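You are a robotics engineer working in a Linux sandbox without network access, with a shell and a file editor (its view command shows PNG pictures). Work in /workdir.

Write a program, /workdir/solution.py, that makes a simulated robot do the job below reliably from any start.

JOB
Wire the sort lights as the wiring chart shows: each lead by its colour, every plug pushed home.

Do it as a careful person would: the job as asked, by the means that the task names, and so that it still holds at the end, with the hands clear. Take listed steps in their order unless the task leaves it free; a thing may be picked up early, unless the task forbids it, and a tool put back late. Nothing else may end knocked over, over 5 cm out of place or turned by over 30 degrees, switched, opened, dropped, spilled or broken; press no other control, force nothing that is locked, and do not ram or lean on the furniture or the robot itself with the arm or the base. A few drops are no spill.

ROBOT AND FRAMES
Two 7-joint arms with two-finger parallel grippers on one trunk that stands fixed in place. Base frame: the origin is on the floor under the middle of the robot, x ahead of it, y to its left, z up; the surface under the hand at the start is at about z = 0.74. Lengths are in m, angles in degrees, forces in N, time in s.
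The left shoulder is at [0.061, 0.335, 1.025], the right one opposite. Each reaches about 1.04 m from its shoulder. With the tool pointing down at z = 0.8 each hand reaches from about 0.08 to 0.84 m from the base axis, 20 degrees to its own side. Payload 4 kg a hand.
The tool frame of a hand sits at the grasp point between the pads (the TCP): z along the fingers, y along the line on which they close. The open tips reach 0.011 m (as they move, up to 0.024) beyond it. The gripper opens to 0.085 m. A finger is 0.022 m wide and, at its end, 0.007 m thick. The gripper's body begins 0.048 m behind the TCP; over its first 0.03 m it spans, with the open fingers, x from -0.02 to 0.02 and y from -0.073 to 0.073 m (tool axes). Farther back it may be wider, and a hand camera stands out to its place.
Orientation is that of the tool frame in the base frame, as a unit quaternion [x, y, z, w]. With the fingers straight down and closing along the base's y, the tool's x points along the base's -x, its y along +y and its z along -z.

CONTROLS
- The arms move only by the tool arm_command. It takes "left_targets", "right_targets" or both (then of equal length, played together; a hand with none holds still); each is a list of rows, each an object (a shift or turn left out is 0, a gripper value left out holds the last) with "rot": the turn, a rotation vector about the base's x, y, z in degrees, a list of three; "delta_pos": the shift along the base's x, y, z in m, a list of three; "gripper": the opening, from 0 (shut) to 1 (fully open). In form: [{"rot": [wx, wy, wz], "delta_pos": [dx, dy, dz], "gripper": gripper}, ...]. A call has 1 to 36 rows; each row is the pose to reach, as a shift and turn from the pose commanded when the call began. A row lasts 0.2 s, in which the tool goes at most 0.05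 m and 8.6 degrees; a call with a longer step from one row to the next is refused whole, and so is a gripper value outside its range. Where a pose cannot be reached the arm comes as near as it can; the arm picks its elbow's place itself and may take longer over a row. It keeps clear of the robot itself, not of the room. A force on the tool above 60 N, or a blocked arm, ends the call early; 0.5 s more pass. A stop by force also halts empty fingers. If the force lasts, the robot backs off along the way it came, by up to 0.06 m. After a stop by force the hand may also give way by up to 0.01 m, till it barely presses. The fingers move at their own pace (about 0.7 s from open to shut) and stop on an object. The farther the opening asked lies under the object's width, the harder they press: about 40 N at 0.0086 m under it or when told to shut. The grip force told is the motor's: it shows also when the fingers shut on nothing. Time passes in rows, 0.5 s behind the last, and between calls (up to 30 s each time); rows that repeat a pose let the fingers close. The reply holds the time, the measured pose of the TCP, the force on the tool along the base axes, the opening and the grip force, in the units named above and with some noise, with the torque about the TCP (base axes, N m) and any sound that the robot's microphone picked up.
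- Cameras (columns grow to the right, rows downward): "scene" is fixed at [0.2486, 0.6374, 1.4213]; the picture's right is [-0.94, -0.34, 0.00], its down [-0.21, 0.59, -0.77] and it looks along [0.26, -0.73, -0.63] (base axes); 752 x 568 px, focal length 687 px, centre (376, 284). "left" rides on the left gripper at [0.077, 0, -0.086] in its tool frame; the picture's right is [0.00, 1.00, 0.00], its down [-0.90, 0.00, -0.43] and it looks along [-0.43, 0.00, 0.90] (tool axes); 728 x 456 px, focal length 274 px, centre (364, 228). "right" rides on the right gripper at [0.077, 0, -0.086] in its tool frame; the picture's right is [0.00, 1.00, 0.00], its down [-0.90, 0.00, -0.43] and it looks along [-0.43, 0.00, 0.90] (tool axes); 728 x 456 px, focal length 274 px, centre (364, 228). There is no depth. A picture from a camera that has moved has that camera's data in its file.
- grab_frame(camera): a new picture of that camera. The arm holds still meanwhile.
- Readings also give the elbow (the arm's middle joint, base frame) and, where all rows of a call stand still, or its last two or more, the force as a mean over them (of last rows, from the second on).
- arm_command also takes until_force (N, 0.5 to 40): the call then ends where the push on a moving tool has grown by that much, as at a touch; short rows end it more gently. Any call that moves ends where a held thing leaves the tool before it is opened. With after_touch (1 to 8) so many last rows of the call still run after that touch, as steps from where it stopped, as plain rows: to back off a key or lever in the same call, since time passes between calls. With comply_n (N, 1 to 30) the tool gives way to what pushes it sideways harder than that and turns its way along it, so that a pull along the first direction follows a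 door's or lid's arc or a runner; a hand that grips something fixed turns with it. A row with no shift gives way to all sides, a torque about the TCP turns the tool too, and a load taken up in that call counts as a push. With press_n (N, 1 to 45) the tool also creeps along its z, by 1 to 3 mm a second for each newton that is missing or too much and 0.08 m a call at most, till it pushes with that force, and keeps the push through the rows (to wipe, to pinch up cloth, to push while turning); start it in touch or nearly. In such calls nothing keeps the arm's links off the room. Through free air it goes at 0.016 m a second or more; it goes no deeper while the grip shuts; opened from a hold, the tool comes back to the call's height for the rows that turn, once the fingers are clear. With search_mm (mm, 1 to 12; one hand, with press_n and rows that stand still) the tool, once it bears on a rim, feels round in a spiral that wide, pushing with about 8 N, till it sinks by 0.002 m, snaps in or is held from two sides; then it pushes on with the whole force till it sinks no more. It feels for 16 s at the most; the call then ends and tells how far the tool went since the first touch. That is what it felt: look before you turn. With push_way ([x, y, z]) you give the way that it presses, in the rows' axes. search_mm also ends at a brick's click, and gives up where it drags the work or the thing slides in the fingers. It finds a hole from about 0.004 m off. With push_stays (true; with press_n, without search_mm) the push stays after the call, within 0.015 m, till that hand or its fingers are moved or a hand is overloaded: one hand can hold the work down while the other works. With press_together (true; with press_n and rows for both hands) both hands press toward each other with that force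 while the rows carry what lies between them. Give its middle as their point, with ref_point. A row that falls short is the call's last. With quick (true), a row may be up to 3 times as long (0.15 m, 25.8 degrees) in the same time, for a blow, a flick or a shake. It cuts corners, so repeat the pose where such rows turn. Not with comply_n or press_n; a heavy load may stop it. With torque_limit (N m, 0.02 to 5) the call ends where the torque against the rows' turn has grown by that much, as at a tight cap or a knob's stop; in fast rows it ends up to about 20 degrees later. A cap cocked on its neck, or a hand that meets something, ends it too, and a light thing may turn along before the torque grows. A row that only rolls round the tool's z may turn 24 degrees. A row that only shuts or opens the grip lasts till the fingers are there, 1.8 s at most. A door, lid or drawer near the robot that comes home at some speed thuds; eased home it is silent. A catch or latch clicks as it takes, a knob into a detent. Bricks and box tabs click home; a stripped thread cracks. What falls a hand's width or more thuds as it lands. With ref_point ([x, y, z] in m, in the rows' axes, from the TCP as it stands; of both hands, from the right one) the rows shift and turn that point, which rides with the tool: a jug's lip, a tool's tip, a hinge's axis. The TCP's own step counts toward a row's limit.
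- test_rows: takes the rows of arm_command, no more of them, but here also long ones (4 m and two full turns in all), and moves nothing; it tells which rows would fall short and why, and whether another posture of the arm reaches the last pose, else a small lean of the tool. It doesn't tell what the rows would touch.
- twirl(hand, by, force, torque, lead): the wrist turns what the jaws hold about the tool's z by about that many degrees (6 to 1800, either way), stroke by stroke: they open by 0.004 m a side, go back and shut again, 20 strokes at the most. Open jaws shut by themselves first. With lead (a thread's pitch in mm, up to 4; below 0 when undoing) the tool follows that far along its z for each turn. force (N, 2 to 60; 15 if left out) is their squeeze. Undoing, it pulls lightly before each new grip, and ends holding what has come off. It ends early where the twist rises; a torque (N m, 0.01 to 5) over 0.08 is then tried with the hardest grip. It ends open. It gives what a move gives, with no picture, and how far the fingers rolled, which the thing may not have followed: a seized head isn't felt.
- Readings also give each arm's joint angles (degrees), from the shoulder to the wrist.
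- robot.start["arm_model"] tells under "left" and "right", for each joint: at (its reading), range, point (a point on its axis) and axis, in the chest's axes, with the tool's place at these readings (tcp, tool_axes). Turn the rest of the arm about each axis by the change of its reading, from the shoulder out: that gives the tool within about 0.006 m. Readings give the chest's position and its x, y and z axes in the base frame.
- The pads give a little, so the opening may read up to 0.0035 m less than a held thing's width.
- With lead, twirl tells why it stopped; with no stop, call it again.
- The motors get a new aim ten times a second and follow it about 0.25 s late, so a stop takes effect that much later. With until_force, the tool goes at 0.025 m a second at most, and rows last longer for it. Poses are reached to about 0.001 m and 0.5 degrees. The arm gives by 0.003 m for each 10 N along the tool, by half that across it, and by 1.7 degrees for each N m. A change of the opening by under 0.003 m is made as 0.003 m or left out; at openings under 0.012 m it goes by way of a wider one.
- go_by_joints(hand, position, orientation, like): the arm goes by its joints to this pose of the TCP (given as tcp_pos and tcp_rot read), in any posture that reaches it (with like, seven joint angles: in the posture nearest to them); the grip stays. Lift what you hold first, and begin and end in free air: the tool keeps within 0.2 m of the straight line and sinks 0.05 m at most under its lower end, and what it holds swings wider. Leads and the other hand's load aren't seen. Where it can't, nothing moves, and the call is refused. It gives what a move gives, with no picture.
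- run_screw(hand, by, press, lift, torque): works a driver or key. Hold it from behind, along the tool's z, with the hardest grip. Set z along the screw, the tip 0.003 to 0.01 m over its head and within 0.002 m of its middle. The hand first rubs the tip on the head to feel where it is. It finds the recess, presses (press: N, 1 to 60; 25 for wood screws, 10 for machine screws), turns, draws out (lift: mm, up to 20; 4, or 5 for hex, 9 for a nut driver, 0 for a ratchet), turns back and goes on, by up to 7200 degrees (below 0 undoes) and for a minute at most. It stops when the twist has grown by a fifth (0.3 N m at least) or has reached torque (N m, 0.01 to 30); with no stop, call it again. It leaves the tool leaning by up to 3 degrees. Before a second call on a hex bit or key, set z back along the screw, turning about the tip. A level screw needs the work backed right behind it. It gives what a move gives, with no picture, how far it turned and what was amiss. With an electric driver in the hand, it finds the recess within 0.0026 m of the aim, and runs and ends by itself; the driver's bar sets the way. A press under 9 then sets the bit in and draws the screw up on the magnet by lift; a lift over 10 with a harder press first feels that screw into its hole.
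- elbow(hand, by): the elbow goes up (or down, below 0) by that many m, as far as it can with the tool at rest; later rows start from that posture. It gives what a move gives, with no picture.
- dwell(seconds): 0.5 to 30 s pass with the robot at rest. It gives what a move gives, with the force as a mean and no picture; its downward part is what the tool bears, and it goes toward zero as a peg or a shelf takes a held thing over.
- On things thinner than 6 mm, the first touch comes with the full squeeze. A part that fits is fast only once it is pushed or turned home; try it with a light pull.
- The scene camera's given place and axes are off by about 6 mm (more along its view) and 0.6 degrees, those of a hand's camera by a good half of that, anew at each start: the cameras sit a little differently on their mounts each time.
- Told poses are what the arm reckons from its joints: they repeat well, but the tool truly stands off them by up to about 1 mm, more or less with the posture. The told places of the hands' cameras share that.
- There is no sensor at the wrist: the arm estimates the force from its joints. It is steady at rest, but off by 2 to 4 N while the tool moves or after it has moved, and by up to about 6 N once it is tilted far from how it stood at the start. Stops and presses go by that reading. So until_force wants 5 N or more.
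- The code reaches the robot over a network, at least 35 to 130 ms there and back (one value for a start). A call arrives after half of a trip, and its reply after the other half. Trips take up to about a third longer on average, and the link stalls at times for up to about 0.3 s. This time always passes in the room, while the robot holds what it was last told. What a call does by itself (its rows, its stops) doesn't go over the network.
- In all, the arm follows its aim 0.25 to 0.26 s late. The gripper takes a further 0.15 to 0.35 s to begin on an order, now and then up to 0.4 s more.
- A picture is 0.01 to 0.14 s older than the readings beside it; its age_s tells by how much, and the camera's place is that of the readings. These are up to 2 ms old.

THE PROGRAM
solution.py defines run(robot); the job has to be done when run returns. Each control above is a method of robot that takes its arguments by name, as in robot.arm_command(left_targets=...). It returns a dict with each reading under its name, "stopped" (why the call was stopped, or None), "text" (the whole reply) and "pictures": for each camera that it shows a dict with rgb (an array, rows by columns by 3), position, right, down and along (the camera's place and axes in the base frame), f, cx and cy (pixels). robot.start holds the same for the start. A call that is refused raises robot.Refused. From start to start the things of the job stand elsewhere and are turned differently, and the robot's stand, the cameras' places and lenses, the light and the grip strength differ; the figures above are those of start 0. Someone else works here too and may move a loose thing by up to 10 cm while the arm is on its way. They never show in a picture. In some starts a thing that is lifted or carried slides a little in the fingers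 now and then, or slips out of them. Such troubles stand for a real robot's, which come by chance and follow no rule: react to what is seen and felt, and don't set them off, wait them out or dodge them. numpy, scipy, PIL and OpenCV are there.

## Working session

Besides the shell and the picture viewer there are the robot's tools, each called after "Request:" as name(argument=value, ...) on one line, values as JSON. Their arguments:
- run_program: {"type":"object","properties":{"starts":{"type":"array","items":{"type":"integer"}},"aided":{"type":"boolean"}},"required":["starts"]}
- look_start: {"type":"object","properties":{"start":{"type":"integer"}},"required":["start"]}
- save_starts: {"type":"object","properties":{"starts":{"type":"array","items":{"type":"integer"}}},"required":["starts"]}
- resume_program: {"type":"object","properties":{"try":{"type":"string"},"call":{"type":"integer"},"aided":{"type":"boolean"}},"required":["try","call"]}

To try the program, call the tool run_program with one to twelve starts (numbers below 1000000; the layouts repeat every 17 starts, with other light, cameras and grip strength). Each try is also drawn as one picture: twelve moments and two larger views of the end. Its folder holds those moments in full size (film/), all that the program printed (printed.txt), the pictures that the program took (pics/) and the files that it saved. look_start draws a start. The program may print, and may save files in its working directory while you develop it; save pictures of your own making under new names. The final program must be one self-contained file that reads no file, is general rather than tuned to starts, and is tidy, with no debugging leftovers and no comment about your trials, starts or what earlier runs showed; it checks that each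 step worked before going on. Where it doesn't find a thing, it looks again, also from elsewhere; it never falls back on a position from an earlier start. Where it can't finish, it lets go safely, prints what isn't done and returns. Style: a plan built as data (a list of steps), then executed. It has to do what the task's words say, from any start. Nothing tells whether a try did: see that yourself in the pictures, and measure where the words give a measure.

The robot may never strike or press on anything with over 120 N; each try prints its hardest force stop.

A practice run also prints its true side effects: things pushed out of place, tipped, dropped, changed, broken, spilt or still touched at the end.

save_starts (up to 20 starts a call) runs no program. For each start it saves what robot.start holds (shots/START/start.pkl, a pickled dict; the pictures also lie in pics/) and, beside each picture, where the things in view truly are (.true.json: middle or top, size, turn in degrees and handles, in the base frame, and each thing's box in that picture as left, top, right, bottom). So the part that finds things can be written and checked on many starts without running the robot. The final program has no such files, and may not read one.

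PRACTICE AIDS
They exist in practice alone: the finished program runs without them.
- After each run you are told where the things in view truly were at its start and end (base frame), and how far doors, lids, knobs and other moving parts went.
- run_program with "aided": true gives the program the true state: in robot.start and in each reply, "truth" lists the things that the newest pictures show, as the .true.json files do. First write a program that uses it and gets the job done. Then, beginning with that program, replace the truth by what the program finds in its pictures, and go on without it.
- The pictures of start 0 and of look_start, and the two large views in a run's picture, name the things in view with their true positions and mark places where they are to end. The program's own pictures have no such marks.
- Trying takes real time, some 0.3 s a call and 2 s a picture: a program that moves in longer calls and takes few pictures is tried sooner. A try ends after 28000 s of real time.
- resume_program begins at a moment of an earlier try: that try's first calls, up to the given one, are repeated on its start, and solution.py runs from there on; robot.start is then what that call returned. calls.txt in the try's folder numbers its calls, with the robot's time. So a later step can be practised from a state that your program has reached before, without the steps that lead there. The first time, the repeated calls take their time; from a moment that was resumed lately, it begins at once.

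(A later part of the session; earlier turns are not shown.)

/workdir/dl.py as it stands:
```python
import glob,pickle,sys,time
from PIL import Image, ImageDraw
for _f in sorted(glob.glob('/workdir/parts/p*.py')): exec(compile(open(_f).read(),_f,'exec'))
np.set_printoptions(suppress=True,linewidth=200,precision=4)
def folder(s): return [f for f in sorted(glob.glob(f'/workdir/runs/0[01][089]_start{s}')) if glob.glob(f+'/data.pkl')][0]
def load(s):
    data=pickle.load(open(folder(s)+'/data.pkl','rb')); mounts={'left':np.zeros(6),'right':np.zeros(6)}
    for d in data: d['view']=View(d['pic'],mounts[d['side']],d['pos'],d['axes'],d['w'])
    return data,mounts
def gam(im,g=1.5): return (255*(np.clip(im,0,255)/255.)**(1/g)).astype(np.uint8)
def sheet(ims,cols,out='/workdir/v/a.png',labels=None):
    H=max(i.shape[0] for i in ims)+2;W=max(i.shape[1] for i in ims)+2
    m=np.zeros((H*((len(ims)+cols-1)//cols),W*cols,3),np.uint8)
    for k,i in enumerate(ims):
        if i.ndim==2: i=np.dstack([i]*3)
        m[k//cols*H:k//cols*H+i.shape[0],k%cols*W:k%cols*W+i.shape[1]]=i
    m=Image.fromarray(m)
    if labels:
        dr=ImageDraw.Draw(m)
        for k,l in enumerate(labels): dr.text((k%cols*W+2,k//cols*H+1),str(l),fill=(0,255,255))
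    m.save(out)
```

View /workdir/v/a.png

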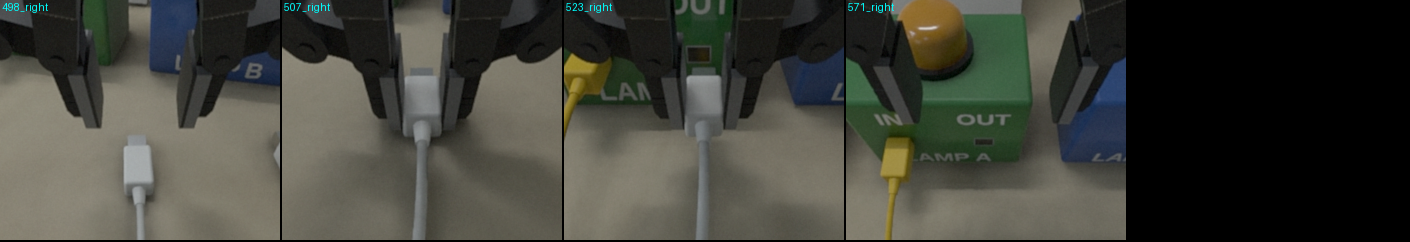

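Request:
run_program(starts=[144,145,146,148,149])

```text
start 144: the program ran to its end; ended at 983 s after 705 calls; force stops 0; side effects: none; picture: runs/037_start144/film.png
truly, at the start (base frame, m): red lead middle [0.464, 0.212, 0.743]; red plug middle [0.56, 0.296, 0.746], turned -85.0 degrees; red plug middle [0.573, 0.146, 0.746], turned -85.0 degrees; grey lead middle [0.443, 0.006, 0.743]; grey plug middle [0.549, 0.048, 0.745], turned -97.0 degrees; grey plug middle [0.535, -0.061, 0.745], turned -97.0 degrees; yellow lead middle [0.465, -0.189, 0.743]; yellow plug middle [0.548, -0.116, 0.747], turned -72.0 degrees; yellow plug middle [0.575, -0.202, 0.747], turned -72.0 degrees; white lead middle [0.449, -0.297, 0.743]; white plug middle [0.562, -0.303, 0.747], turned -120.0 degrees; white plug middle [0.513, -0.39, 0.747], turned -120.0 degrees
truly, at the end (base frame, m): red lead middle [0.546, 0.17, 0.763]; red plug middle [0.635, 0.29, 0.78], turned -89.0 degrees; red plug middle [0.635, 0.055, 0.779], turned -90.0 degrees; grey lead middle [0.542, 0.08, 0.76]; grey plug middle [0.634, 0.165, 0.78], turned -90.0 degrees; grey plug middle [0.634, -0.005, 0.78], turned -90.0 degrees; yellow lead middle [0.539, -0.112, 0.761]; yellow plug middle [0.636, -0.065, 0.78], turned -90.0 degrees; yellow plug middle [0.636, -0.16, 0.78], turned -90.0 degrees; white lead middle [0.539, -0.283, 0.761]; white plug middle [0.636, -0.22, 0.78], turned -90.0 degrees; white plug middle [0.636, -0.345, 0.78], turned -90.0 degrees
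plug_in CONTROLLER POWER: the red plug has to be laid in a better place first.
plug_in CONTROLLER POWER: the red plug has to be laid in a better place first.
All eight plugs are home.

start 145: the program ran to its end; ended at 882 s after 638 calls; force stops 0; side effects: none; picture: runs/037_start145/film.png
truly, at the start (base frame, m): red lead middle [0.384, 0.241, 0.742]; red plug middle [0.472, 0.333, 0.746], turned -79.0 degrees; red plug middle [0.499, 0.187, 0.746], turned -79.0 degrees; grey lead middle [0.452, 0.096, 0.743]; grey plug middle [0.554, 0.149, 0.745], turned -92.0 degrees; grey plug middle [0.551, 0.039, 0.745], turned -92.0 degrees; yellow lead middle [0.508, -0.046, 0.743]; yellow plug middle [0.617, -0.061, 0.747], turned -122.0 degrees; yellow plug middle [0.569, -0.138, 0.747], turned -122.0 degrees; white lead middle [0.48, -0.411, 0.743]; white plug middle [0.536, -0.313, 0.747], turned -56.0 degrees; white plug middle [0.592, -0.396, 0.747], turned -56.0 degrees
truly, at the end (base frame, m): red lead middle [0.545, 0.172, 0.763]; red plug middle [0.635, 0.29, 0.78], turned -90.0 degrees; red plug middle [0.635, 0.055, 0.78], turned -90.0 degrees; grey lead middle [0.542, 0.08, 0.76]; grey plug middle [0.635, 0.165, 0.78], turned -90.0 degrees; grey plug middle [0.634, -0.005, 0.78], turned -90.0 degrees; yellow lead middle [0.539, -0.113, 0.761]; yellow plug middle [0.636, -0.065, 0.78], turned -90.0 degrees; yellow plug middle [0.636, -0.16, 0.78], turned -90.0 degrees; white lead middle [0.539, -0.283, 0.761]; white plug middle [0.636, -0.22, 0.78], turned -90.0 degrees; white plug middle [0.636, -0.345, 0.78], turned -90.0 degrees
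All eight plugs are home.

start 146: the program ran to its end; ended at 916 s after 676 calls; force stops 0; side effects: none; picture: runs/037_start146/film.png
truly, at the start (base frame, m): red lead middle [0.415, 0.187, 0.743]; red plug middle [0.459, 0.307, 0.746], turned -56.0 degrees; red plug middle [0.544, 0.183, 0.746], turned -56.0 degrees; grey lead middle [0.475, 0.074, 0.743]; grey plug middle [0.589, 0.091, 0.745], turned -111.0 degrees; grey plug middle [0.55, -0.012, 0.745], turned -111.0 degrees; yellow lead middle [0.509, -0.114, 0.743]; yellow plug middle [0.619, -0.109, 0.747], turned -112.0 degrees; yellow plug middle [0.586, -0.192, 0.747], turned -112.0 degrees; white lead middle [0.463, -0.314, 0.743]; white plug middle [0.576, -0.302, 0.747], turned -110.0 degrees; white plug middle [0.541, -0.396, 0.747], turned -110.0 degrees
truly, at the end (base frame, m): red lead middle [0.546, 0.17, 0.763]; red plug middle [0.635, 0.29, 0.779], turned -89.0 degrees; red plug middle [0.635, 0.055, 0.78], turned -90.0 degrees; grey lead middle [0.542, 0.08, 0.76]; grey plug middle [0.634, 0.165, 0.78], turned -90.0 degrees; grey plug middle [0.634, -0.005, 0.78], turned -90.0 degrees; yellow lead middle [0.538, -0.113, 0.761]; yellow plug middle [0.636, -0.065, 0.78], turned -90.0 degrees; yellow plug middle [0.636, -0.16, 0.78], turned -90.0 degrees; white lead middle [0.539, -0.283, 0.76]; white plug middle [0.636, -0.22, 0.78], turned -90.0 degrees; white plug middle [0.636, -0.345, 0.78], turned -90.0 degrees
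plug_in CONTROLLER POWER: the red plug has to be laid in a better place first.
All eight plugs are home.

start 148: the program ran to its end; ended at 979 s after 710 calls; force stops 0; side effects: none; picture: runs/037_start148/film.png
truly, at the start (base frame, m): red lead middle [0.407, 0.226, 0.743]; red plug middle [0.523, 0.28, 0.746], turned -101.0 degrees; red plug middle [0.495, 0.133, 0.746], turned -101.0 degrees; grey lead middle [0.453, 0.076, 0.743]; grey plug middle [0.567, 0.061, 0.745], turned -126.0 degrees; grey plug middle [0.501, -0.028, 0.746], turned -126.0 degrees; yellow lead middle [0.482, -0.048, 0.743]; yellow plug middle [0.591, -0.061, 0.747], turned -121.0 degrees; yellow plug middle [0.544, -0.138, 0.747], turned -121.0 degrees; white lead middle [0.451, -0.288, 0.743]; white plug middle [0.55, -0.234, 0.747], turned -88.0 degrees; white plug middle [0.554, -0.334, 0.747], turned -87.0 degrees
truly, at the end (base frame, m): red lead middle [0.547, 0.172, 0.759]; red plug middle [0.635, 0.29, 0.78], turned -89.0 degrees; red plug middle [0.635, 0.055, 0.78], turned -90.0 degrees; grey lead middle [0.542, 0.08, 0.761]; grey plug middle [0.634, 0.165, 0.78], turned -90.0 degrees; grey plug middle [0.634, -0.005, 0.78], turned -90.0 degrees; yellow lead middle [0.538, -0.112, 0.761]; yellow plug middle [0.636, -0.065, 0.78], turned -90.0 degrees; yellow plug middle [0.636, -0.16, 0.78], turned -90.0 degrees; white lead middle [0.539, -0.283, 0.761]; white plug middle [0.636, -0.22, 0.78], turned -90.0 degrees; white plug middle [0.636, -0.345, 0.78], turned -90.0 degrees
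plug_in CONTROLLER SCAN: the grey plug has to be laid in a better place first.
plug_in LAMP A IN: the yellow plug has slipped in the fingers.
All eight plugs are home.

start 149: the program ran to its end; ended at 862 s after 668 calls; force stops 0; side effects: none; picture: runs/037_start149/film.png
truly, at the start (base frame, m): red lead middle [0.545, 0.204, 0.743]; red plug middle [0.658, 0.262, 0.746], turned -98.0 degrees; red plug middle [0.636, 0.114, 0.746], turned -98.0 degrees; grey lead middle [0.534, -0.08, 0.743]; grey plug middle [0.587, -0.045, 0.745], turned -58.0 degrees; grey plug middle [0.644, -0.138, 0.745], turned -58.0 degrees; yellow lead middle [0.459, -0.199, 0.743]; yellow plug middle [0.514, -0.103, 0.747], turned -54.0 degrees; yellow plug middle [0.567, -0.176, 0.747], turned -54.0 degrees; white lead middle [0.486, -0.362, 0.743]; white plug middle [0.598, -0.344, 0.747], turned -107.0 degrees; white plug middle [0.569, -0.44, 0.747], turned -107.0 degrees
truly, at the end (base frame, m): red lead middle [0.597, 0.123, 0.759]; red plug middle [0.685, 0.24, 0.78], turned -90.0 degrees; red plug middle [0.685, 0.005, 0.78], turned -90.0 degrees; grey lead middle [0.609, 0.062, 0.767]; grey plug middle [0.684, 0.115, 0.78], turned -90.0 degrees; grey plug middle [0.684, -0.055, 0.78], turned -90.0 degrees; yellow lead middle [0.589, -0.163, 0.761]; yellow plug middle [0.686, -0.115, 0.78], turned -90.0 degrees; yellow plug middle [0.686, -0.21, 0.78], turned -90.0 degrees; white lead middle [0.589, -0.333, 0.761]; white plug middle [0.686, -0.27, 0.78], turned -90.0 degrees; white plug middle [0.686, -0.395, 0.78], turned -90.0 degrees
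truly, parts that move: desk lamp switch slides from 0 (shut) to 2 (open) mm: -0 at the start, -0 to -0 on the way, -0 at the end
All eight plugs are home.
```

```bash
cd /workdir; cmp solution.py v/solution_035_final.py && cmp solution.py runs/037_start149/solution.py && echo same; grep -n -E "^(import|from) " solution.py; grep -n -i -E "LOG\b|# dev|truth|open\(|pickle|sys\.|start [0-9]|trial|run [0-9]" solution.py; grep -n "print(" solution.py; python - <<'E'
import json
from dl import *
F=sorted(glob.glob('/workdir/runs/037_start148/pics/*.png'))
P=[np.array(json.load(open(f[:-3]+'json'))['position']) for f in F]
ks=[k for k,p in enumerate(P) if k>18 and abs(p[1]+0.16)<0.006 and abs(p[2]-0.865)<0.012 and p[0]>0.48]
sel=[j for k in ks for j in (k-1,k)]
sheet([cv2.resize(gam(np.array(Image.open(F[k]).convert('RGB'))[::-1,::-1][110:270,294:434],1.3),None,fx=2,fy=2,interpolation=cv2.INTER_CUBIC) for k in sel],4,labels=[F[k].split('/')[-1][:-4] for k in sel])
E
```

```text
same
6:from collections import Counter, namedtuple
7:from contextlib import suppress
8:from functools import cached_property
9:from itertools import combinations, permutations, product
11:import cv2
12:import numpy as np
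13:from scipy import ndimage
14:from scipy.optimize import least_squares
15:from scipy.spatial.transform import Rotation
624:        shade = np.log(np.median(self.view.sample(top), axis=(0, 1)) / table + 0.01)
625:        return min(SHADES, key=lambda colour: np.linalg.norm(shade - np.log(SHADES[colour])))
1315:            print(f"let_go: {setback}.")
1327:                print(f"{step.action.__name__} {' '.join(step.arguments)}: {setback}.")
1346:    print("Not done: " + "; ".join(missing) + "." if missing else "All eight plugs are home.")
```

View /workdir/v/a.png

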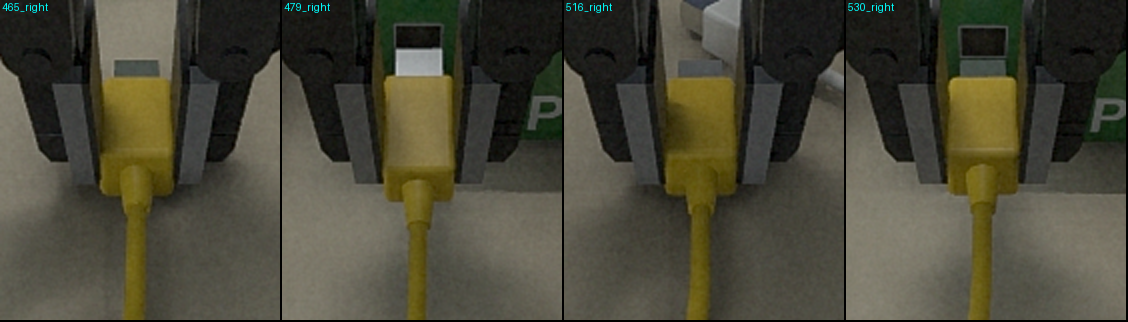

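```bash
cd /workdir && cmp solution.py v/solution_035_final.py && echo identical && python3 -m py_compile solution.py && wc -l solution.py && grep -nE "open\(|truth|pickle|imwrite|imread|\.save\(" solution.py; sed -n 1,60p solution.py
```

```text
identical
1346 solution.py
"""Wire the sort lights as the wiring chart shows.

The hand cameras find the row of boxes and are calibrated on its sockets. Then each plug is picked up,
lined up with its socket, felt into it, pushed home and inspected.
"""
from collections import Counter, namedtuple
from contextlib import suppress
from functools import cached_property
from itertools import combinations, permutations, product

import cv2
import numpy as np
from scipy import ndimage
from scipy.optimize import least_squares
from scipy.spatial.transform import Rotation

# ---------------------------------------------------------------------------------------------------
# The job and its things. Lengths are in m, angles in degrees and forces in N.
# ---------------------------------------------------------------------------------------------------

CHART = {
    "red": ("SUPPLY DC", "CONTROLLER POWER"),
    "grey": ("READER DATA", "CONTROLLER SCAN"),
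    "yellow": ("CONTROLLER LINE", "LAMP A IN"),
    "white": ("LAMP A OUT", "LAMP B IN"),
}

# Width and height of a plug's body, length of its nose, and width and height of its socket's opening.
Kind = namedtuple("Kind", "width height nose hole is_round")
BARREL = Kind(0.013, 0.013, 0.010, (0.0065, 0.0065), True)
USB = Kind(0.017, 0.011, 0.009, (0.013, 0.0055), False)
RJ45 = Kind(0.017, 0.014, 0.013, (0.0127, 0.009), False)
KINDS = {"red": BARREL, "grey": USB, "yellow": RJ45, "white": RJ45}
BODY = 0.030
SLEEVE, SLEEVE_WIDTH, LEAD_WIDTH = 0.010, 0.007, 0.004

# The leads' colours (red, green, blue) as multiples of the table's.
SHADES = {"red": (1.03, 0.34, 0.38), "grey": (0.93, 1.03, 1.28), "yellow": (1.46, 1.31, 0.52),
          "white": (1.41, 1.52, 1.77)}

# How far to the left of lamp B's socket each socket is looked for.
SOCKETS = {
    "SUPPLY DC": 0.635, "READER DATA": 0.510, "CONTROLLER POWER": 0.400, "CONTROLLER SCAN": 0.340,
    "CONTROLLER LINE": 0.280, "LAMP A IN": 0.185, "LAMP A OUT": 0.125, "LAMP B IN": 0.0,
}
LEAD_OF = {socket: colour for colour, ends in CHART.items() for socket in ends}
LAMP_PITCH = 0.155
BOX_HEIGHT = 0.085
SOCKET_HEIGHT = 0.040
TABLE = 0.74

TILT = 15.0
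UP = np.array([0.0, 0.0, 1.0])


class Setback(Exception):
    """A step did not work out; it may be tried anew."""


def unit(vector):
```

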